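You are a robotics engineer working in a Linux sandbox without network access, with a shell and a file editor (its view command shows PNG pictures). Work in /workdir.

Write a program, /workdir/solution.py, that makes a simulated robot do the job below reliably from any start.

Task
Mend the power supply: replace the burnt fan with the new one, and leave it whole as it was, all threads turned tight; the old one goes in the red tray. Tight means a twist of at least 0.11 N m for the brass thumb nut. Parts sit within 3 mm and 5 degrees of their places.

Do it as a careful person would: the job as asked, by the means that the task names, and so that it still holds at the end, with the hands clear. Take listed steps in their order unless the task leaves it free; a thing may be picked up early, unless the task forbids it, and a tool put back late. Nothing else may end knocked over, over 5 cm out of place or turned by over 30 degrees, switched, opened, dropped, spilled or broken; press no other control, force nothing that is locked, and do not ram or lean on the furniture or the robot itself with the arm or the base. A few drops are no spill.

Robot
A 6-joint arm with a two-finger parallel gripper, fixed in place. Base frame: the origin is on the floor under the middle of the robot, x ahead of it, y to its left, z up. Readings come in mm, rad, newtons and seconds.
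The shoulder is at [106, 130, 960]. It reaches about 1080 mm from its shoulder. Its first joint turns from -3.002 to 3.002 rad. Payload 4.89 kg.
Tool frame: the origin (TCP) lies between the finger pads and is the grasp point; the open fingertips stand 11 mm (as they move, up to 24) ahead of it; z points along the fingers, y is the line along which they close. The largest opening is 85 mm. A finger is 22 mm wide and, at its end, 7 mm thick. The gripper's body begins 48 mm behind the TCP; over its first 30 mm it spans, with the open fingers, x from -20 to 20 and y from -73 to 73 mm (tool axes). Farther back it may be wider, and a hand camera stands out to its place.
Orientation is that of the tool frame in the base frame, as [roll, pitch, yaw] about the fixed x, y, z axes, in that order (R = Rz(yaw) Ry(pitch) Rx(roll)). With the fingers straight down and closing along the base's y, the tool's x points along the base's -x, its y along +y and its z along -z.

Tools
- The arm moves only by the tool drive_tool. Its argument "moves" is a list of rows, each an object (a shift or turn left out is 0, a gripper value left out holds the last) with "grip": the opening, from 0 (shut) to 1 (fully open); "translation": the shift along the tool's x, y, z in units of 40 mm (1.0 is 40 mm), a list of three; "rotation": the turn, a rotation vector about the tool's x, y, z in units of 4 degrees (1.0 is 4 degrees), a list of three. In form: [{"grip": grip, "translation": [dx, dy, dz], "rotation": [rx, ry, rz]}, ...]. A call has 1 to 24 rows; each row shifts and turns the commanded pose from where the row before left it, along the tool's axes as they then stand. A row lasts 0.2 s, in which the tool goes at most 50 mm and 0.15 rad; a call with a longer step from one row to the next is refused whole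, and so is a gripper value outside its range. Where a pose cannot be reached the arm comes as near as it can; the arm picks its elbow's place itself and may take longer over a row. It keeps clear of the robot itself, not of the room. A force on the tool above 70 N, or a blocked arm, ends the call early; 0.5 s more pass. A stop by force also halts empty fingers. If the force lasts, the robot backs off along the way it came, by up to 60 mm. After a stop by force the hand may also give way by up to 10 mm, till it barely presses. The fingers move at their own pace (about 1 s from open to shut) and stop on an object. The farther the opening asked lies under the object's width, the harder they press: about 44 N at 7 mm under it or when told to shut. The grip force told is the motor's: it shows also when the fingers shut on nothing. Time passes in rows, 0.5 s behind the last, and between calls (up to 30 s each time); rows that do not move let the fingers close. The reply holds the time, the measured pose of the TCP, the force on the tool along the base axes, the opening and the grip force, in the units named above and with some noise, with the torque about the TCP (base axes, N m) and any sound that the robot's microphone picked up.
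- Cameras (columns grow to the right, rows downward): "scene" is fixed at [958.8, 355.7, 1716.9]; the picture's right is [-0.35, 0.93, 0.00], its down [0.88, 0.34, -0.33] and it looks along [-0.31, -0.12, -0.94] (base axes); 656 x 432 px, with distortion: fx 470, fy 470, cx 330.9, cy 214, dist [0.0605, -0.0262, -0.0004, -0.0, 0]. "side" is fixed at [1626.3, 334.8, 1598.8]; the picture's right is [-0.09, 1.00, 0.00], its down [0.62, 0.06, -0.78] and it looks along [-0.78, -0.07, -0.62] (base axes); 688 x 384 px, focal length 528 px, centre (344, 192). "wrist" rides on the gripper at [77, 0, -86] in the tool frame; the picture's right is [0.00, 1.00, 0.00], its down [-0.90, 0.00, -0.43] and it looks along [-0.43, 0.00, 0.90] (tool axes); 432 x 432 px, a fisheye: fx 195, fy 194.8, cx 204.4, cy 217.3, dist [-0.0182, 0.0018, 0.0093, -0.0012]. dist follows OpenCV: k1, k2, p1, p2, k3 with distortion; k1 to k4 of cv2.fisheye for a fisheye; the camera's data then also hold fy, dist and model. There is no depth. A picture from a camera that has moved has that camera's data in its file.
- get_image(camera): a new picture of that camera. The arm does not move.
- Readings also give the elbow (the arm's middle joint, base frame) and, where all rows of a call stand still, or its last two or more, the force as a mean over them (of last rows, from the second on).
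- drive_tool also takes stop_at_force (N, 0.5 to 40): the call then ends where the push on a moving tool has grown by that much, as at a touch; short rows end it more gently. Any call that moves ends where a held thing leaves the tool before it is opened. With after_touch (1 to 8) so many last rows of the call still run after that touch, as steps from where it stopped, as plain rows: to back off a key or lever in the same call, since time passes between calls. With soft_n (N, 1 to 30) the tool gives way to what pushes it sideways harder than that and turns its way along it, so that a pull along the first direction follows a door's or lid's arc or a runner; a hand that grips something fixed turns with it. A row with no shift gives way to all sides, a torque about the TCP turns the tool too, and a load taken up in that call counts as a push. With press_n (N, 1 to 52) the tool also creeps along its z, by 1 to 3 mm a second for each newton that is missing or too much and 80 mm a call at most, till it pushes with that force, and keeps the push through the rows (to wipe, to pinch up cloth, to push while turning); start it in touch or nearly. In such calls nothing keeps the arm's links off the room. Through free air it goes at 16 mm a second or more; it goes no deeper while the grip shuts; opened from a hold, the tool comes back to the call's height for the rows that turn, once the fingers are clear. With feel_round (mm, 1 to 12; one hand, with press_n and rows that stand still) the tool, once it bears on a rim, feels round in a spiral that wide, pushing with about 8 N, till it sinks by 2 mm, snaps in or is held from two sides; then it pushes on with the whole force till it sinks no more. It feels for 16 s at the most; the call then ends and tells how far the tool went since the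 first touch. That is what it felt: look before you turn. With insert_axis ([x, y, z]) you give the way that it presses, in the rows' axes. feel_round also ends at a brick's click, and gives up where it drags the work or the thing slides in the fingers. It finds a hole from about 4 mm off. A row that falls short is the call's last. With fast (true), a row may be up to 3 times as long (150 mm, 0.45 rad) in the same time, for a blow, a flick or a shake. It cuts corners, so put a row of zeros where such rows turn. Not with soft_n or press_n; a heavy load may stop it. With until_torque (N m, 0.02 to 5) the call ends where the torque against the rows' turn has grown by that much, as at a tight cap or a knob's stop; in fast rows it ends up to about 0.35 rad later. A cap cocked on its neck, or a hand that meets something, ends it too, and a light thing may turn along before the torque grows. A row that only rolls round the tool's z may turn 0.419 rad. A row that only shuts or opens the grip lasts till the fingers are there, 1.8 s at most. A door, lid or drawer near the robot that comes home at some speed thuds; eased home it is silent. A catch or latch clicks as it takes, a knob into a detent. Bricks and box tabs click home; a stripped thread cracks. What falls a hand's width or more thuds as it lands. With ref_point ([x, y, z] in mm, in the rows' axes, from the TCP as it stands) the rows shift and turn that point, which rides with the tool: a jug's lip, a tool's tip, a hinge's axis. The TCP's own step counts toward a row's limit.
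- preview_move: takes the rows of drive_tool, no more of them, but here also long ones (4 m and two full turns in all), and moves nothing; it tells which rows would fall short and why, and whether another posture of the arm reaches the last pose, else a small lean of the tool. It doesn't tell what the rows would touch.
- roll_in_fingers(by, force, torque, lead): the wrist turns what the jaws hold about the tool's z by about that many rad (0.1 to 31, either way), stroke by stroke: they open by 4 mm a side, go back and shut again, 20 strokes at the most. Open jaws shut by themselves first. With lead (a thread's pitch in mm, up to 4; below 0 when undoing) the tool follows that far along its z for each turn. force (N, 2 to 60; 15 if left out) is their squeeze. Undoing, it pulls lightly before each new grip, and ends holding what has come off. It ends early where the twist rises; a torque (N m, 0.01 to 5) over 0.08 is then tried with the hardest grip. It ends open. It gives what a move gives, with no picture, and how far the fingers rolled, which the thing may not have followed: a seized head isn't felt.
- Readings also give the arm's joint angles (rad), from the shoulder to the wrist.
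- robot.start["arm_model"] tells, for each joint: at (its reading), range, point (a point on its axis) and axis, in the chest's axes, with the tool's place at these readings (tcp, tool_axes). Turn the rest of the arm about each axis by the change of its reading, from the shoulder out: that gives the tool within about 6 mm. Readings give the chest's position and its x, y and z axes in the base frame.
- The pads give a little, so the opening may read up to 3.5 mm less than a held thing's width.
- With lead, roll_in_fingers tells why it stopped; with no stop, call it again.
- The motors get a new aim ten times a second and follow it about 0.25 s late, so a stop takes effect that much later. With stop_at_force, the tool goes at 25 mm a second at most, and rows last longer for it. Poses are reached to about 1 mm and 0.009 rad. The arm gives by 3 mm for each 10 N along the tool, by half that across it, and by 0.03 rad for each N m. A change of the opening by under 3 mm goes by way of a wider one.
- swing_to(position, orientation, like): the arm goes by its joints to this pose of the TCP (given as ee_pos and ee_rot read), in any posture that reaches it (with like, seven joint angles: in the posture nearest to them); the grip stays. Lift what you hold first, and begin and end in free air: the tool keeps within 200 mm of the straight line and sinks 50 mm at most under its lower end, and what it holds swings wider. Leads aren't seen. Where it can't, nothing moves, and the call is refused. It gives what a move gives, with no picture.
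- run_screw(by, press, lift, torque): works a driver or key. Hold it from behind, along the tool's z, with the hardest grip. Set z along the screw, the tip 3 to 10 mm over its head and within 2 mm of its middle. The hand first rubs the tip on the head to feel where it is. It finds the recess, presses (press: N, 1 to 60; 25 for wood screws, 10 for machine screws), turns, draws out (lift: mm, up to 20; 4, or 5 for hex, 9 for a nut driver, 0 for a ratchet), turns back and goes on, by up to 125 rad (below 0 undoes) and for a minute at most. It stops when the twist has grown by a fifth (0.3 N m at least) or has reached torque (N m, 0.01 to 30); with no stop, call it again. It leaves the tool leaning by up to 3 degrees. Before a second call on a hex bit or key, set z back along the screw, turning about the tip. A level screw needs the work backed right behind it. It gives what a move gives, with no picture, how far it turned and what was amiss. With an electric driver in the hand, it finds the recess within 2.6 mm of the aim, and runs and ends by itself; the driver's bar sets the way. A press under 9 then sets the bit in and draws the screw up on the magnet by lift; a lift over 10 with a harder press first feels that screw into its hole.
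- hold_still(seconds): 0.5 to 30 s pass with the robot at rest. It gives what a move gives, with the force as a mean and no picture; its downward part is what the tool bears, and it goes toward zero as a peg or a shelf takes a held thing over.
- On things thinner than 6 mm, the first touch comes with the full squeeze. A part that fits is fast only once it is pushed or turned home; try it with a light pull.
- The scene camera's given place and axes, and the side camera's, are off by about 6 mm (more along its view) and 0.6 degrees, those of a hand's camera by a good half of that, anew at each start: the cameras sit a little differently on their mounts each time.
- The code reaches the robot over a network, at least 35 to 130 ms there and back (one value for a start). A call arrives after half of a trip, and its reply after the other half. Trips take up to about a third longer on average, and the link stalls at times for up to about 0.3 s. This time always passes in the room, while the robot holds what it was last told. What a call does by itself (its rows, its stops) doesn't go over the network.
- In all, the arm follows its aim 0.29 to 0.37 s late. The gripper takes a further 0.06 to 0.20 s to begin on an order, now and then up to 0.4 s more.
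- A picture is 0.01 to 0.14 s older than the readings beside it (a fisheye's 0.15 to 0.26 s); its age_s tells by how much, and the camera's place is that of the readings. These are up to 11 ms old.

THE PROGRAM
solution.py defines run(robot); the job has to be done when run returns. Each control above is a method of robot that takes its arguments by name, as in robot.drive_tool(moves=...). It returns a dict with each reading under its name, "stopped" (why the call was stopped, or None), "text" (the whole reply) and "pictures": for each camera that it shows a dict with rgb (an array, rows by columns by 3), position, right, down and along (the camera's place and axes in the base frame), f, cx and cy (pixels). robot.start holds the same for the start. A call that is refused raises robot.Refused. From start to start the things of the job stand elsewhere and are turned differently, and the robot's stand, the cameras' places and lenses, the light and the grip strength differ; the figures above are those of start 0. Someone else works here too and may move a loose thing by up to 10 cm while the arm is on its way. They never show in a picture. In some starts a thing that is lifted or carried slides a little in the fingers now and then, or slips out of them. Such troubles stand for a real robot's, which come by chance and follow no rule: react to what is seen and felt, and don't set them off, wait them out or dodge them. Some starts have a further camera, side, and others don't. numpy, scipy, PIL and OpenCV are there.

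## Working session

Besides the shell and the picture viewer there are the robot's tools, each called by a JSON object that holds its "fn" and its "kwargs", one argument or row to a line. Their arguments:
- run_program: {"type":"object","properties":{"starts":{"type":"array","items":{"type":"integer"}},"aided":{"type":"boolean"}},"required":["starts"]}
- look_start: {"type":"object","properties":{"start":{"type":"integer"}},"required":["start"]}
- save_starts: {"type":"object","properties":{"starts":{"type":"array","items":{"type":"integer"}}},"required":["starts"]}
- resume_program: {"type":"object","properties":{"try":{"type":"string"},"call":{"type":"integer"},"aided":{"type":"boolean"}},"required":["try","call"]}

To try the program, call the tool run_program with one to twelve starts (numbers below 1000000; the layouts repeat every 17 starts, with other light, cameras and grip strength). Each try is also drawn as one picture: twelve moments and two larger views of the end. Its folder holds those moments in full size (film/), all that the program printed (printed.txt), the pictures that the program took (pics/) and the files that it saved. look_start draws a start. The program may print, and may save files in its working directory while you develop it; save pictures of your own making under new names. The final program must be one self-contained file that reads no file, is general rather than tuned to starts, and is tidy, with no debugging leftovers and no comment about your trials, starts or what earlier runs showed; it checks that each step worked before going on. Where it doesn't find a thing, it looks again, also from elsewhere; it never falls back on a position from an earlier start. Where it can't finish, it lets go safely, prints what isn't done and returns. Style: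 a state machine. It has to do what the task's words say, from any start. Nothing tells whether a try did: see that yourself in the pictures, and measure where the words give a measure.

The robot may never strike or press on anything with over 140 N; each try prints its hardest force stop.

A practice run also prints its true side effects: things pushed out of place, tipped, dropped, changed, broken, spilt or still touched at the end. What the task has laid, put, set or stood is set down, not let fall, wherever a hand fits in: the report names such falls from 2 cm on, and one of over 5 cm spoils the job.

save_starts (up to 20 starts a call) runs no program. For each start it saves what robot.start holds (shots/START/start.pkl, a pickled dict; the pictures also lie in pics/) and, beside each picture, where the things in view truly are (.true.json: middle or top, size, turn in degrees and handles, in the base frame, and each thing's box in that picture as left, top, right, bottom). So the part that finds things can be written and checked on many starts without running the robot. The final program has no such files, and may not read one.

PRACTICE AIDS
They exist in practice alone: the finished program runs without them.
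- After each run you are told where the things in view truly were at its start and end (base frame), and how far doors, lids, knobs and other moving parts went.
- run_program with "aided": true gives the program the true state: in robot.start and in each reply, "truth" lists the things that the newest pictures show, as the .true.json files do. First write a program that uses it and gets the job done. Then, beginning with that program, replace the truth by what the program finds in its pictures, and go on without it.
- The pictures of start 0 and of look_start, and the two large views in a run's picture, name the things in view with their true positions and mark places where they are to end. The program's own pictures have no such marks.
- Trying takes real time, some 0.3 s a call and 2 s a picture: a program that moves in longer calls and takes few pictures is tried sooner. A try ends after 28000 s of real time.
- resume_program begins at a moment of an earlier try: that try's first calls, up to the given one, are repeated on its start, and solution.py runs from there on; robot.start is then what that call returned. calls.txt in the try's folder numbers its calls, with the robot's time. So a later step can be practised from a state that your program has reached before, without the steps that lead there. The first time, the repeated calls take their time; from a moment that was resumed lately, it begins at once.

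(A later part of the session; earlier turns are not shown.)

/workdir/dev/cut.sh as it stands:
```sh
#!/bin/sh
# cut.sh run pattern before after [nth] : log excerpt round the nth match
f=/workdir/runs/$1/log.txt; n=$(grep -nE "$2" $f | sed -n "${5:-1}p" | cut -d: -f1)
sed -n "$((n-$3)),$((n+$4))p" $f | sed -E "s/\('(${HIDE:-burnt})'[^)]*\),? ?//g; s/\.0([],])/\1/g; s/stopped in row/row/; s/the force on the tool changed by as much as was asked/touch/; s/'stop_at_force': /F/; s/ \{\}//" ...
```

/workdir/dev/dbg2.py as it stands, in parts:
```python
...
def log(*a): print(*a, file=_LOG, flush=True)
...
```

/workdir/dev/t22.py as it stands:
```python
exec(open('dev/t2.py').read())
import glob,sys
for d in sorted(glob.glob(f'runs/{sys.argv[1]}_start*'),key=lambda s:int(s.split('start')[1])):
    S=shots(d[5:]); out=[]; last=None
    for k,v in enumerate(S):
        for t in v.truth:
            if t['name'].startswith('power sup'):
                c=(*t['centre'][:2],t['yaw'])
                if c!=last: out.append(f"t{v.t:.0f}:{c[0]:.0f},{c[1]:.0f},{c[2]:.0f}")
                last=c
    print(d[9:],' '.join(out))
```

View /workdir/v/a.png

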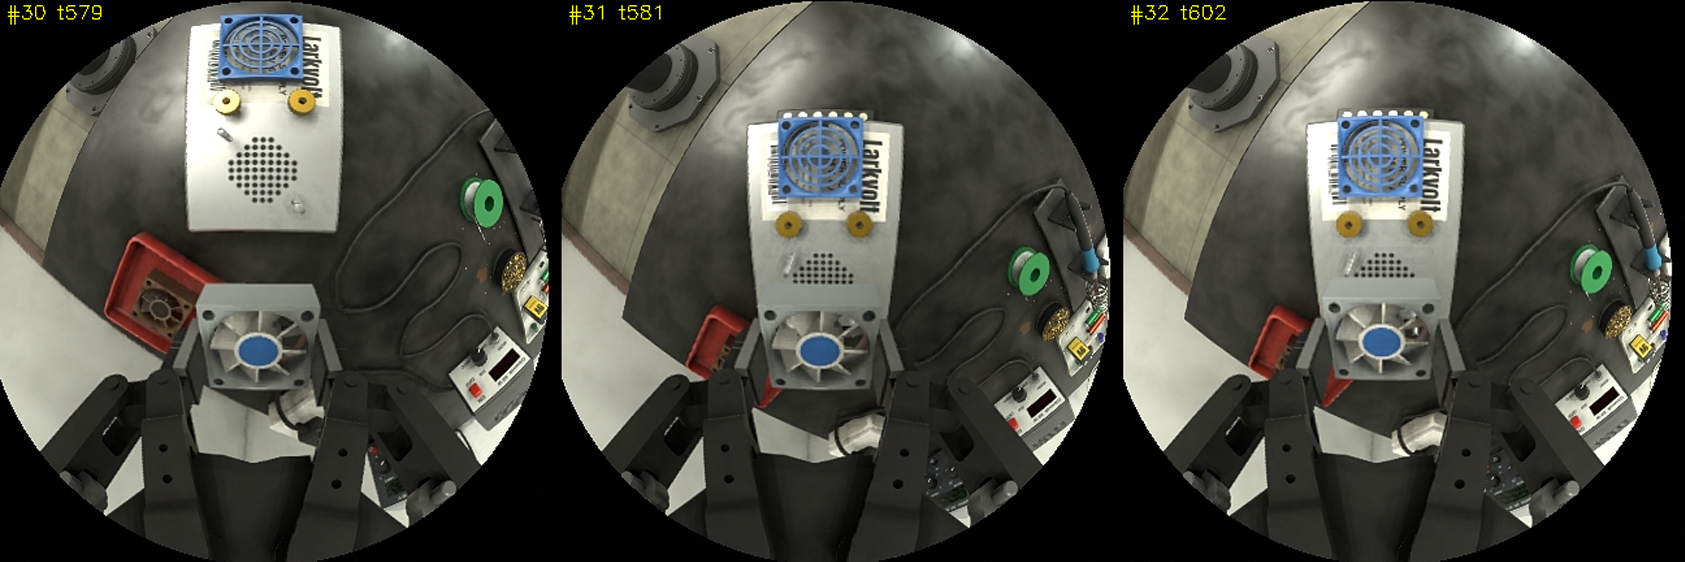

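```bash
cd /workdir && export HIDE='burnt|blue |new f'; dev/cut.sh 014_start1 SETBACK 3 0; echo; W=230 dev/cut.sh 014_start1 "STATE tighten inner" 22 8; echo; W=230 dev/cut.sh 014_start11 SETBACK 16 1
```

```text
  . 555.1 drive 1 [497, 602.6, 775.3] [-3.138, 0, -2.337] F [1.4, 0.5, -0.4] Tz 0.03 w 62.8 0.0 j7 -0.04  
  . 557.0 drive 1 [497.9, 603.2, 775.8] [-3.138, 0, -2.337] F [0.5, -0.2, 0] Tz -0.01 w 49.9 47.3 j7 -0.04  
  . 560.9 drive 21 {F8.0} [496.7, 602.8, 848.2] [-3.14, -0.007, -2.337] F [-0.4, 0.5, 0.2] Tz 0.0 w 0.1 24.6 j7 -0.04 row 17: the held thing left the tool 
SETBACK fit new fan 560.9 Slipped('the part slipped out of the fingers') ['fit', 'take', 'lift', 'rise', 'shift', 'drive', '_logged', 'call']

  . 872.7 drive 1 [698.9, 503.2, 876.8] [3.14, 0, 2.304] F [0.1, -0.3, -0.1] Tz -0.03 w 15.1 48.9 j7 1.339  
  # shot 46 [('power', [717, 519, 791], -48, 0), ('brass', [699, 503, 857], 131, 1), ('brass', [773, 486, 832], 88, 0), ]
    fit NUT_FACE [2] [698.97 503.16 861.97] 132.0 tilt 0.1 share 0.58 tool [-0.08 -0.   14.83]
    match NUT_FACE 0 [(0.66, [699, 503, 862]), (0.64, [699, 503, 861])] OK tint 0.17
  . 875.3 drive 5 [797.4, 430.5, 877.2] [3.14, 0, 2.304] F [-0.6, -0.1, 0.6] Tz 0.0 w 15.1 48.5 j7 1.208  
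  . 877.0 drive 1 [797.7, 429.6, 877.4] [3.14, -0.001, 2.304] F [0.1, 0.7, -0.2] Tz 0.02 w 15.1 48.7 j7 1.206  
  # shot 47 [('power', [717, 519, 791], -48, 0), ('brass', [798, 430, 857], 131, 1), ('brass', [773, 486, 832], 88, 0), ]
    fit GUARD_FACE [0, 1, 5] [745.75 487.54 825.73] -48.0 tilt 0.0 share 0.74 tool [77.77  0.09 51.75]
    match GUARD_FACE 40 [(0.71, [746, 487, 826]), (0.16, [720, 510, 826])] OK tint 2.08
  . 878.6 drive 4 [716.4, 489.7, 879.3] [-3.135, -0.001, 2.304] F [-0.6, 0.5, -0.6] Tz -0.03 w 15.1 48.6 j7 1.312  
  . 879.5 drive 1 [716.6, 489.4, 879] [-3.135, -0.003, 2.304] F [0, 0.5, -0.8] Tz 0.0 w 15.1 48.8 j7 1.312  
  # shot 48 [('power', [717, 519, 791], -48, 0), ('brass', [716, 489, 859], 131, 0), ('brass', [773, 486, 832], 88, 0), ]
    fit NUT_FACE [2] [716.55 489.31 864.3 ] 132.0 tilt 0.4 share 0.69 tool [-0.08  0.   14.7 ]
    match NUT_FACE 0 [(0.66, [717, 489, 864]), (0.63, [717, 489, 865])] OK tint 0.17
  . 881.0 drive 4 {F8.0} [718, 488.6, 861.4] [3.14, -0.002, 2.304] F [-0.4, -0.1, -0.2] Tz -0.01 w 15.1 49.1 j7 1.311  
  . 881.9 drive 1 [718, 488.7, 861.5] [3.14, 0, 2.304] F [-0.2, -1.6, 0.2] Tz 0.01 w 15.1 48.4 j7 1.311  
  . 882.8 drive 1 [718, 488.7, 861.5] [3.14, 0, 2.304] F [0.6, 0.1, 0.2] Tz -0.01 w 15.1 48.1 j7 1.311  
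  . 883.6 drive 1 [717.1, 488.3, 861.7] [3.14, 0, 2.304] F [-0.4, -0.6, -1.1] Tz 0.01 w 15.1 49.4 j7 1.311  
  . 884.5 drive 1 [717.5, 489.4, 861.2] [3.138, -0.009, 2.304] F [0.2, -0.5, 0.4] Tz 0.0 w 15.1 48.9 j7 1.311  
  . 885.5 drive 1 [717.2, 488.6, 861.1] [3.138, -0.009, 2.304] F [0.5, -0.1, -1] Tz 0.02 w 15.1 48.7 j7 1.309  
  . 886.4 drive 1 [717.9, 488.7, 861.2] [3.138, -0.009, 2.304] F [-0.1, 0.6, 0.6] Tz -0.01 w 15.1 49.0 j7 1.309  
  . 888.8 drive 16 {F3.0} [717.8, 488.6, 856.5] [-3.141, -0.01, 2.304] F [-0.8, 0, -4.3] Tz -0.02 w 15.1 49.1 j7 1.309 row 9: touch 
STATE tighten inner thumb nut 888.8
  . 907.5 roll_ 0 {'by': 31, 'lead': np.float64(0.7), 'torque': 0.12} [720.4, 491, 859.5] [3.138, 0.005, -1.883] F [-0.6, 0.5, 0] Tz 0.01 w 0.1 39.4 j7 -0.784 the grip shut on nothing fingers rolled: 1.047 | strokes: 1
  . 909.0 drive 4 {F8.0} [720.1, 490.8, 878.5] [3.138, 0.005, -1.883] F [-0.1, 0.4, 0.1] Tz -0.02 w 0.1 39.4 j7 -0.784  
  . 913.1 drive 17 [769.9, 430.8, 947.6] [3.14, -0.002, 2.301] F [0.3, 0.3, 0.2] Tz 0.04 w 0.1 39.3 j7 1.225  
  . 914.0 drive 1 [769.9, 430.8, 947.5] [3.14, 0, 2.302] F [-1.2, -0.5, 0.2] Tz 0.04 w 0.1 39.7 j7 1.223  
  # shot 49 [('power', [718, 519, 791], -49, 0), ('brass', [718, 507, 808], -47, 117), ('brass', [774, 485, 832], 87, 0), ]
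    search NUT_FACE 200 [(0.78, [795, 485, 762]), (0.53, [745, 465, 762]), (0.53, [719, 513, 762]), (0.53, [754, 471, 762])]
    search NUT_FACE 200 [(0.86, [782, 485, 810]), (0.57, [709, 576, 810]), (0.56, [747, 474, 810]), (0.5, [719, 508, 810])]
    search NUT_FACE 200 [(0.83, [788, 485, 786]), (0.55, [707, 585, 786]), (0.55, [751, 473, 786]), (0.53, [720, 510, 786])]

  . 892.2 drive 5 [578.1, 505.4, 879.6] [3.138, -0.002, 2.766] F [-0.4, 0.4, -0.9] Tz -0.01 w 15.0 45.9 j7 0.962  
  . 893.1 drive 1 [578.2, 505.4, 879.4] [3.14, -0.002, 2.766] F [-0.2, -0.1, 0.1] Tz -0.01 w 15.0 46.1 j7 0.962  
  # shot 46 [('power', [568, 531, 791], -22, 0), ('brass', [579, 506, 860], 159, 0), ('brass', [633, 526, 832], 17, 0), ]
    match NUT_FACE 0 [(0.54, [578, 505, 867]), (0.54, [578, 505, 866])] NONE tint 0.17
  . 894.7 drive 4 {F8.0} [581.7, 503.4, 860] [3.138, 0.003, 2.759] F [-0.4, -0.4, 0] Tz 0.01 w 15.0 45.5 j7 0.965  
  . 895.6 drive 1 [580.7, 503, 860.7] [3.14, -0.004, 2.767] F [0.6, 0, -0.5] Tz -0.04 w 15.0 45.5 j7 0.956  
  . 896.5 drive 1 [580.2, 504.1, 859.7] [3.14, -0.003, 2.758] F [-0.2, -0.1, -0.5] Tz -0.03 w 15.0 45.8 j7 0.967  
  . 897.4 drive 1 [580.2, 504.1, 859.8] [3.14, -0.004, 2.765] F [0.6, -0.3, 0.1] Tz 0.0 w 15.0 46.1 j7 0.958  
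  . 898.3 drive 1 [579.9, 503.1, 859.6] [3.14, -0.004, 2.765] F [-0.4, -1, -0.8] Tz -0.02 w 15.0 46.1 j7 0.958  
  . 899.2 drive 1 [580, 503.1, 860.7] [3.14, -0.003, 2.756] F [-0.2, -0.3, -0.5] Tz -0.02 w 15.0 46.1 j7 0.967  
  . 900.1 drive 1 [581, 503.9, 860.5] [3.14, -0.003, 2.765] F [-0.3, 0.2, -1] Tz 0.03 w 15.0 45.5 j7 0.958  
  . 901.0 drive 1 [580.2, 504.1, 860.7] [3.14, -0.003, 2.765] F [0.3, 0.8, -0.4] Tz -0.02 w 15.0 46.0 j7 0.958  
  . 901.9 drive 1 [580.1, 503.3, 859.6] [-3.137, -0.002, 2.758] F [0.6, -0.3, 0.9] Tz -0.01 w 15.0 46.1 j7 0.967  
  . 904.0 drive 16 {F3.0} [579.9, 503.3, 858.3] [-3.138, -0.002, 2.758] F [-0.1, 0.5, 0.4] Tz 0.01 w 15.0 45.5 j7 0.967 row 8: touch 
  . 906.7 drive 10 {F6} [579.7, 503.3, 856] [-3.137, -0.002, 2.758] F [-0.6, -0.4, 4.7] Tz -0.02 w 15.0 45.5 j7 0.967  
  . 911.4 drive 24 {'press_n': 8, 'feel_round': 3} [577.1, 498.9, 856.4] [3.133, 0.005, 2.758] F [-1.4, -1.6, -0.9] Tz -0.02 w 15.0 45.7 j7 0.963 row 21: it sank and bears again, or is held from two sides the tool went since the f
SETBACK fit inner thumb nut 911.4 Setback('the inner thumb nut did not go on') ['fit', 'put_over_studs']
STATE recover inner thumb nut 911.4
```

```bash
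cd /workdir && python3 dev/t22.py 014; for s in 1 3 6 7 8 10 11 12 13 14 19; do python3 - $s <<'E'
import re,sys
L=open(f'/workdir/runs/014_start{sys.argv[1]}/log.txt').read().split('STATE ')
for b in L:
    if b.startswith('tighten'):
        r=re.findall(r'rolled: ([\d.]+) \| strokes: (\d+)',b)
        t=re.findall(r'drive 1 \{\} \[[^]]*\] \[[^]]*\] F \[[^,]*,[^,]*, ([-\d.]+)\] Tz ([-\d.]+) w 1[456]',b.split('roll_')[-1])
        if r: print(sys.argv[1],b[8:13],' '.join(f'{a[:4]}/{n}' for a,n in r),'Fz',t[1][0] if len(t)>1 else '',' '.join(x[1] for x in t[1:]))
E
done
```

```text
start1 t10:717,519,-48 t914:718,519,-49 t1070:718,518,-49
start3 t11:591,567,-31 t232:591,566,-31 t448:592,566,-31 t1056:591,566,-31
start6 t11:908,-87,-128 t232:907,-87,-128 t947:906,-87,-129 t1136:906,-86,-129
start7 t10:592,570,-55 t1036:593,569,-55
start8 t11:706,430,-54 t1060:706,429,-54
start10 t12:689,576,-49 t976:689,575,-49 t1188:689,575,-50
start11 t9:568,531,-22 t914:566,526,-26 t1114:566,523,-27
start12 t11:549,544,-71 t878:550,543,-71
start13 t9:712,498,-25 t468:713,498,-25 t884:712,494,-27 t1114:710,494,-28
start14 t10:641,512,-27 t237:641,512,-28 t460:641,511,-28 t885:642,511,-28 t1131:641,511,-28
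start15 t12:572,597,-6
start19 t10:659,522,-44
1 outer 17.1/6 15.7/6 4.88/4 Fz 5.5 0.13 0.11 0.16 0.15 0.17 0.16 0.12 0.22 0.16 0.2
1 inner 1.04/1 Fz  
3 outer 17.2/7 15.7/6 4.85/4 Fz 5.3 0.1 0.13 0.16 0.12 0.18 0.13 0.18 0.18 0.14 0.1 0.1 0.09 0.07 0.08 0.11 0.15 0.19 0.19
3 inner 17.1/6 15.7/6 4.85/4 Fz 5.6 0.15 0.14 0.17 0.22
6 outer 16.4/6 15.7/6 5.32/4 Fz 2.1 0.06 0.13 0.12 0.15 0.16 0.2
6 inner 16.4/6 14.1/7 Fz 6.9 -0.01 0.0 0.0 0.03 0.05 0.01 0.07 0.0 0.07 0.05 0.08 0.03 0.04 0.03 0.07 0.1 0.13 0.2 0.11 0.17 0.23
7 outer 16.7/6 15.7/6 5.37/4 Fz 5.8 0.1 0.11 0.15 0.13 0.13 0.12 0.2 0.18 0.22
7 inner 16.7/6 15.7/6 5.37/4 Fz 4.3 0.09 0.16 0.17 0.17 0.14 0.21
8 outer 17.1/6 15.7/6 4.86/4 Fz 5.2 0.13 0.1 0.12 0.23 0.15 0.15
8 inner 17.1/6 15.7/6 4.86/4 Fz 6.0 0.15 0.15 0.16 0.21
10 outer 16.9/6 15.7/6 5.28/4 Fz 5.1 0.11 0.17 0.21 0.19
10 inner 16.9/6 15.7/6 4.85/4 Fz 5.6 0.04 0.03 0.07 0.05 0.15 0.05 0.04 0.07 0.1 0.07 0.13 0.18 0.13 0.15 0.14 0.22
11 outer 17.4/7 15.7/6 6.31/5 Fz 5.8 0.1 0.13 0.12 0.14 0.14 0.13 0.24
11 inner 17.2/7 15.7/6 4.90/4 Fz 6.6 0.18 0.13 0.17 0.19 0.22
12 outer 16.5/6 15.7/6 5.25/4 Fz 6.7 0.13 0.11 0.19 0.16 0.16
12 inner 16.4/6 15.7/6 5.25/4 Fz 6.8 0.13 0.14 0.11 0.17 0.15 0.19
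13 outer 17.4/7 15.7/6 1.36/2 Fz 5.5 0.02 0.01 -0.02 0.06 0.03 0.09 0.04 0.1 0.18 0.08 0.09 0.11 0.13 0.11 0.13 0.08 0.14 0.13 0.12 0.13 0.19 0.13
13 inner 17.4/7 15.7/6 6.30/5 Fz 5.8 0.08 0.1 0.11 0.17 0.15 0.16 0.15 0.15 0.15 0.16 0.21
14 outer 17.4/7 15.7/6 4.67/4 Fz 5.7 0.15 0.15 0.14 0.2 0.18
14 inner 17.2/7 15.7/6 2.32/4 Fz 5.0 0.0 0.01 0.02 0.1 0.12 -0.02 0.04 0.09 0.13 0.05 0.09 0.1 0.09 0.13 0.09 0.08 0.01 0.0 0.04 0.1 0.05 0.13
14 inner 0.31/2 Fz 6.0 0.08 -0.01 0.0 0.09 0.18 0.17 0.21
19 outer 17.1/6 15.7/6 4.85/4 Fz 5.3 0.17 0.14 0.19 0.21
19 inner 17.1/6 15.7/6 4.85/4 Fz 6.6 0.17 0.11 0.18 0.22
```

```bash
cd /workdir; ls; ls dev; wc -l dev/p*.py solution.py; cat build.sh
```

```text
__pycache__
build.sh
dev
pics
runs
shots
solution.py
start0
v
base.py
cam.py
cut.sh
dbg.py
dbg2.py
e1.py
e2.py
e3.py
e4.py
e5.py
e6.py
e7.py
e8.py
e9.py
mont.py
mount0.py
old
p1_head.py
p2_vision.py
p3_arm.py
p4_bench.py
p5_hand.py
p6_job.py
rep.sh
show.sh
t1.py
t10.py
t11.py
t12.py
t13.py
t14.py
t15.py
t16.py
t17.py
t2.py
t20.py
t21.py
t22.py
t23.py
t24.py
t25.py
t3.py
t4.py
    84 dev/p1_head.py
   225 dev/p2_vision.py
   166 dev/p3_arm.py
   202 dev/p4_bench.py
   173 dev/p5_hand.py
   299 dev/p6_job.py
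  1206 solution.py
  2355 total
#!/bin/sh
# build.sh [extra files]: final parts, then any development files
cd /workdir; cat dev/p1_head.py dev/p2_vision.py dev/p3_arm.py dev/p4_bench.py dev/p5_hand.py dev/p6_job.py "$@" > solution.py; python3 -m py_compile solution.py
```

```bash
cd /workdir; cat dev/p1_head.py dev/p3_arm.py
```

```text
"""Replace the burnt fan of the power supply with the new one.

Lengths are in mm and angles in rad. The supply's frame has its origin in the middle of the fan
seat, on the lid, with x pointing away from the label and z up.
"""
from collections import Counter
from contextlib import suppress
from enum import Enum, auto

import cv2
import numpy as np
from scipy.optimize import least_squares
from scipy.spatial.transform import Rotation

UP = np.array([0.0, 0.0, 1.0])
QUARTER = np.pi / 2


# ---------------------------------------------------------------- geometry

def wrap(angle, period=2 * np.pi):
    return (angle + period / 2) % period - period / 2


def gap(a, b):
    """The distance between two poses, seen from above."""
    return np.linalg.norm((a.p - b.p)[:2])


def turn(vector):
    return Rotation.from_rotvec(vector).as_matrix()


def turn_between(start, end):
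    """The rotation vector, in the axes of start, that leads to end."""
    return Rotation.from_matrix(start.T @ end).as_rotvec()


class Pose:
    """A place p with axes R."""

    def __init__(self, p, R):
        self.p, self.R = np.array(p, float), R

    @staticmethod
    def level(p, yaw):
        return Pose(p, turn(yaw * UP))

    @staticmethod
    def downward(p, yaw, lean=0.0):
        """The tool with its fingers down and its camera towards yaw; lean tips the camera down."""
        return Pose(p, turn(yaw * UP) @ np.diag([1.0, -1.0, -1.0]) @ turn([0.0, -lean, 0.0]))

    @property
    def yaw(self):
        return np.arctan2(self.R[1, 0], self.R[0, 0])

    @property
    def tilt(self):
        return np.arccos(min(1.0, abs(self.R[2, 2])))

    def at(self, points):
        return np.asarray(points, float) @ self.R.T + self.p

    def local(self, points):
        return (np.asarray(points, float) - self.p) @ self.R

    def inverse(self):
        return Pose(-self.R.T @ self.p, self.R.T)

    def raised(self, height):
        return Pose(self.p + height * UP, self.R)

    def nudged(self, step):
        """Shifted by step[:3] and turned by step[3:], both in its own axes."""
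        return Pose(self.at(step[:3]), self.R @ turn(step[3:]))

    def facing(self, yaw, period=QUARTER):
        """Of the poses that a square part looks alike in, the one turned nearest to yaw."""
        return Pose(self.p, self.R @ turn(np.round(wrap(yaw - self.yaw) / period) * period * UP))

    def __matmul__(self, other):
        return Pose(self.at(other.p), self.R @ other.R)


# ---------------------------------------------------------------- the arm

WRIST_HEIGHT = 242.0    # from the TCP back to the wrist's axes
BUMP = 8.0              # N; more than this on a free way means that something was met


class Setback(Exception):
    """A step did not work; it may be tried again after a new look."""


class Slipped(Setback):
    """What was held has left the fingers."""


def finger_reach(opening):
    """How far the fingertips stand ahead of the TCP at this opening."""
    return np.interp(opening, (0, 24, 38, 50, 60, 72, 85), (24.1, 23.9, 22.7, 20.8, 18.9, 15.6, 11.0))


class Arm:
    """The robot's controls in terms of poses in the base frame."""

    def __init__(self, robot):
        self.robot, self.reading = robot, robot.start
        self.model = robot.start["arm_model"]
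        self.chest = Pose(robot.start["chest position"], np.array(robot.start["chest axes"]).T)
        self.mount = self.tool.inverse() @ given_camera(robot.start["pictures"]["wrist"])
        self.calibrated = False

    @property
    def tool(self):
        return Pose(self.reading["ee_pos"], Rotation.from_euler("xyz", self.reading["ee_rot"]).as_matrix())

    @property
    def width(self):
        return self.reading["width"]

    @property
    def roll(self):
        return self.reading["joint angles"][-1]

    def call(self, control, **arguments):
        """Runs a control and gives why it stopped early, or an empty string."""
        try:
            self.reading = getattr(self.robot, control)(**arguments)
        except self.robot.Refused as refusal:
            raise Setback(f"{control} was refused: {refusal}") from refusal
        stopped = self.reading["stopped"] or ""
        if "left the tool" in stopped:
            raise Slipped("the part slipped out of the fingers")
        if "passed its limit" in stopped or "blocked" in stopped:
            raise Setback("the arm met something")
        return stopped

    def drive(self, rows, **options):
        for first in range(0, len(rows), 24):
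            stopped = self.call("drive_tool", moves=rows[first:first + 24], **options)
            if stopped:
                return stopped
        return ""

    @staticmethod
    def row(shift=np.zeros(3), rotation=np.zeros(3)):
        return {"translation": (np.asarray(shift) / 40).tolist(), "rotation": (np.degrees(rotation) / 4).tolist()}

    def forward(self, angles):
        pose = Pose(self.model["tcp"], np.array(self.model["tool_axes"]).T)
        for angle, zero, point, axis in reversed(list(zip(angles, *(self.model[k] for k in ("at", "point", "axis"))))):
            R = turn((angle - zero) * np.array(axis))
            pose = Pose(R @ (pose.p - point) + point, R @ pose.R)
        return self.chest @ pose

    def reaches(self, target):
        """Whether the arm gets there with its elbow still a little bent and its wrist within range."""
        angles = np.array(self.model["at"])
        swing = wrap(self.bearing(target.p) - self.bearing(self.forward(angles).p))
        angles[0] += swing
        angles[-1] = wrap(angles[-1] + swing - target.yaw + self.forward(self.model["at"]).yaw)
        low, high = (np.array(self.model["range"]) + (0.12, -0.12)).T
        low[3] += 0.12
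        moving = high > low

        def errors(values):
            angles[moving] = values
            pose = self.forward(angles)
            return np.r_[pose.p - target.p, 300 * turn_between(pose.R, target.R)]

        start = np.clip(angles, low + 0.01, high - 0.01)[moving]
        return least_squares(errors, start, bounds=(low[moving], high[moving]), max_nfev=40).cost < 0.5

    def within_reach(self, target):
        """The target, leaned outward as far as the arm needs to get there."""
        bearing = self.bearing(target.p)
        for lean in np.arange(0, 0.65, 0.05):
            leaned = Pose(target.p, turn(lean * np.array([np.sin(bearing), -np.cos(bearing), 0])) @ target.R)
            if self.reaches(leaned):
                return leaned
        raise Setback("the place is out of reach")

    def can_reach(self, point):
        return 350 < np.linalg.norm((point - self.chest.at(self.model["point"][0]))[:2]) < 1030

    def bearing(self, point):
        """The direction from the arm's first axis to a point."""
        x, y, _ = point - self.chest.at(self.model["point"][0])
        return np.arctan2(y, x)

    def move(self, target, stride=25.0, **options):
        """Goes straight to target, stride mm a row, rolling the way that the wrist's range allows."""
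        start = self.tool
        roll = self.roll + wrap(self.bearing(target.p) - self.bearing(start.p))
        swing = roll - wrap(roll - target.yaw + start.yaw)
        lean = turn_between(start.R, turn(-swing * UP) @ target.R)
        count = int(np.ceil(max(np.linalg.norm(target.p - start.p) / stride,
                                np.hypot(swing, np.linalg.norm(lean)) / 0.13, 1)))
        path = [Pose(start.p + share * (target.p - start.p), turn(share * swing * UP) @ start.R @ turn(share * lean))
                for share in np.linspace(0, 1, count + 1)]
        return self.drive([self.row(a.local(b.p), turn_between(a.R, b.R)) for a, b in zip(path, path[1:])], **options)

    def approach(self, target, stride=5.0):
        """Goes slowly to target, where nothing should be in the way."""
        if self.move(target, stride, stop_at_force=BUMP):
            raise Setback("something was in the way")

    def shift(self, step, stride, **options):
        """Shifts the commanded pose by a step in base axes, so that its small offsets are kept."""
        count = max(1, int(np.ceil(np.linalg.norm(step) / stride)))
        return self.drive([self.row(step @ self.tool.R / count)] * count, **options)

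    def lower(self, depth, stride=1.0, force=3.0):
        """Sinks by depth at the most, and tells whether something was touched on the way."""
        return bool(self.shift(-depth * UP, stride, stop_at_force=force))

    def settle(self, target, point, within=0.3):
        """Brings a point of the tool frame exactly under or over its place at target.

        The big joints move in coarse steps, so the last millimetre is made by leaning the wrist.
        """
        for attempt in range(14):
            if np.linalg.norm(self.reading["ft_force"]) > BUMP:
                raise Setback("the hand bears on something")
            tool = self.tool
            miss, twist = target.at(point) - tool.at(point), turn_between(tool.R, target.R)
            aside = np.linalg.norm(miss[:2])
            if aside > 1.3 or abs(miss[2]) > 1.2 or np.linalg.norm(twist[:2]) > 0.016:
                self.drive([self.row(0.8 * (target.p - tool.p) @ tool.R, 0.8 * twist)])
            elif aside > within + 0.02 * attempt or abs(twist[2]) > 0.005:
                x, y, _ = 0.8 * miss @ tool.R
                lever = WRIST_HEIGHT + point[2]
                rotation = np.array([-y / lever, x / lever, 0.7 * twist[2]])
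                self.drive([self.row(np.cross(rotation, WRIST_HEIGHT * UP), rotation)])
            else:
                return

    def grip(self, opening):
        self.drive([{"grip": min(opening / 85, 1.0)}])

    def look(self):
        self.drive([self.row()])
        tool = self.tool
        return View(self.robot.get_image(camera="wrist")["pictures"]["wrist"], tool @ self.mount, tool)

    def overview(self):
        picture = self.robot.get_image(camera="scene")["pictures"]["scene"]
        return View(picture, given_camera(picture))
```

```bash
cd /workdir; cat dev/p5_hand.py
```

```text
# ---------------------------------------------------------------- handling the parts

SPARE_OPENING = 12.0    # how much wider than a part the fingers open


def finger_points(opening):
    """Points of the tool frame on the outside of the fingers and their links."""
    points = []
    for back, thickness, half_width in ((0, 7, 11), (12, 8, 11), (25, 9, 11), (40, 18, 14), (55, 31, 20)):
        points += [(x, side * (opening / 2 + y), finger_reach(opening) - back) for side in (1, -1)
                   for x in np.linspace(-half_width, half_width, 7) for y in (-SPARE_OPENING / 2, 0, thickness)]
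    return np.array(points)


class Hand:
    """Takes, carries and fits one part at a time."""

    def __init__(self, arm, bench):
        self.arm, self.bench = arm, bench
        self.part = None    # what is held
        self.hold = None    # its top in the tool frame
        self.origin = None  # where it was taken from

    @property
    def foot(self):
        return self.hold.at((0, 0, -self.part.height))

    def foot_height(self):
        return self.arm.tool.at(self.foot)[2] - self.bench.over_lid(0.0)

    def plan_grasp(self, part):
        """The grasp that leaves the fingers room, is well centred and needs little roll of the wrist."""
        top, liked = part.top, self.bench.good_yaw(part.top.p)
        boxes = [box for box in self.bench.boxes(part) if box[0].p[2] > top.p[2] - part.height + 1]
        fingers = finger_points(part.width + SPARE_OPENING)
        options = []
        for yaw in liked + np.arange(24) * np.pi / 12 if part.is_nut else top.yaw + np.arange(4) * QUARTER:
            for offset in (0, 3, -3, 6, -6):
                grasp = Pose.downward(top.p + (finger_reach(part.width) - part.bite) * UP, yaw)
                grasp.p += offset * grasp.R[:, 0]
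                points = grasp.at(fingers)
                rooms = [np.maximum(-inside(box, points), points[:, 2] - box[0].p[2]).min() for box in boxes]
                room = min(rooms + [3.0])
                if room > 0:
                    options.append((4 * room - abs(offset) - abs(wrap(yaw - liked)), grasp))
        for _, grasp in best_first(options):
            if self.arm.reaches(grasp):
                return grasp
        raise Setback(f"the fingers have no room at the {part.name}")

    def grasp(self, part):
        """Looks where a part lies and shuts the fingers on it."""
        arm, bench = self.arm, self.bench
        if part in bench.stack:
            bench.locate_stack()
        else:
            bench.find(part)
        grasp = self.plan_grasp(part)
        arm.grip(part.width + SPARE_OPENING)
        bench.travel(grasp.raised(3))
        arm.move(grasp)
        arm.settle(grasp, 15 * UP, 0.3 if part.is_nut else 0.8)
        arm.grip(0)
        if abs(arm.width - part.width) > 2.5:
            arm.grip(part.width + SPARE_OPENING)
            raise Setback(f"the fingers did not get the {part.name}")
        self.take_over(part, arm.tool.local(part.top.p))

    def take_over(self, part, place):
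        """Records that a part is in the fingers, with its top at that place of the tool frame."""
        self.part, self.origin, self.hold = part, part.top, Pose.downward(place * (1, 0, 1), 0.0)
        part.known = False

    def forget(self):
        """Records that the fingers are empty."""
        if self.part:
            self.part.top = Pose.level((self.arm.tool @ self.hold).p, self.arm.tool.yaw)
        self.part = None

    def check(self):
        """Checks that the part is still held, and notes it if it has slid. Gives the view."""
        part, view = self.part, self.arm.look()
        if self.arm.width < part.width - 4:
            raise Slipped(f"the {part.name} is no longer in the fingers")
        reach, freedoms = (0, HEIGHT) if part.is_nut else (12, IN_FINGERS)
        top = match(view, part.face, view.tool @ self.hold, reach, freedoms, np.arange(-part.bite, 6), any_yaw=False)
        if top and np.linalg.norm(view.tool.local(top.p) - self.hold.p) > 1.0:
            self.hold = view.tool.inverse() @ top
        return view

    def lift(self):
        self.bench.rise()
        self.check()

    def carry_over(self, top):
        """Carries the part over the place where its top is to be. Gives the view from there."""
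        target = Pose.downward(top.p, top.yaw + np.pi)
        target.p -= target.R @ self.hold.p
        target.p[2] = self.bench.over_lid(CLEAR_HEIGHT)
        self.bench.travel(self.arm.within_reach(target))
        return self.check()

    def tool_for(self, top):
        """The tool's pose that brings the part's top there, with the camera on that pose's -x side."""
        return top @ Pose.level((0, 0, 0), np.pi) @ self.hold.inverse()

    def set_down(self, top):
        """Stands the part, which is over that place, with its top there."""
        arm, part = self.arm, self.part
        target = arm.within_reach(self.tool_for(top))
        target.p += top.p - target.at(self.hold.p)
        dip = part.width * np.sin((target @ self.hold).tilt) * 0.7
        arm.approach(target.raised(7 + dip))
        if not arm.lower(14 + dip):
            raise Setback(f"the {part.name} found nothing to stand on")
        self.release(top)

    def release(self, top):
        part = self.part
        self.arm.grip(part.width + SPARE_OPENING - 3)
        self.part = None
        self.bench.note(part, top)
        self.bench.rise()

    def put_over_studs(self):
        """Lowers the part, which is over its home, till the studs are in its holes."""
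        arm, part = self.arm, self.part
        home = self.bench.on_supply(part.home)
        target = self.tool_for(home.raised(STUD_HEIGHT + 2.5 + part.height - part.home[2]))
        arm.approach(target)
        arm.settle(target, self.foot)
        arm.lower(8, 0.5)
        if self.is_on_stud_tops():
            arm.lower(5, 0.5, force=6)
        if self.is_on_stud_tops():
            arm.drive([arm.row()] * 24, press_n=8, feel_round=3)
        if self.is_on_stud_tops():
            raise Setback(f"the {part.name} did not go on")

    def is_on_stud_tops(self):
        return self.foot_height() > STUD_HEIGHT - 1.8

    def push_home(self):
        """Slides the part down the studs and lets go."""
        arm, part = self.arm, self.part
        for force in (6, 12):
            touched = arm.lower(self.foot_height() + part.height - part.home[2] + 4, 1.5, force)
            over_home = self.foot_height() + part.height - part.home[2]
            if over_home < 0.7:
                break
        if over_home > 1.8 or not touched:
            raise Setback(f"the {part.name} did not come home")
        self.release(self.bench.on_supply(part.home))

    def try_nut(self, aim):
        """Turns the nut between the open fingers on in small steps. Gives the mean twist of the last ones.

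        The hand bears down meanwhile, so that the light supply does not turn along.
        """
        arm, twists = self.arm, [0.0] * 3
        if arm.roll > 1.2:
            arm.drive([arm.row(rotation=-0.3 * UP)] * 5)
        arm.grip(0)
        if arm.width > 12:
            arm.shift(-3 * UP, 1.0)
            while np.mean(twists[-3:]) < aim and len(twists) < 25:
                arm.drive([arm.row(rotation=0.05 * UP)])
                twists.append(arm.reading["wrist_torque"][2])
            arm.shift(3 * UP, 1.0)
        arm.grip(15 + SPARE_OPENING)
        return np.mean(twists[-3:])
```

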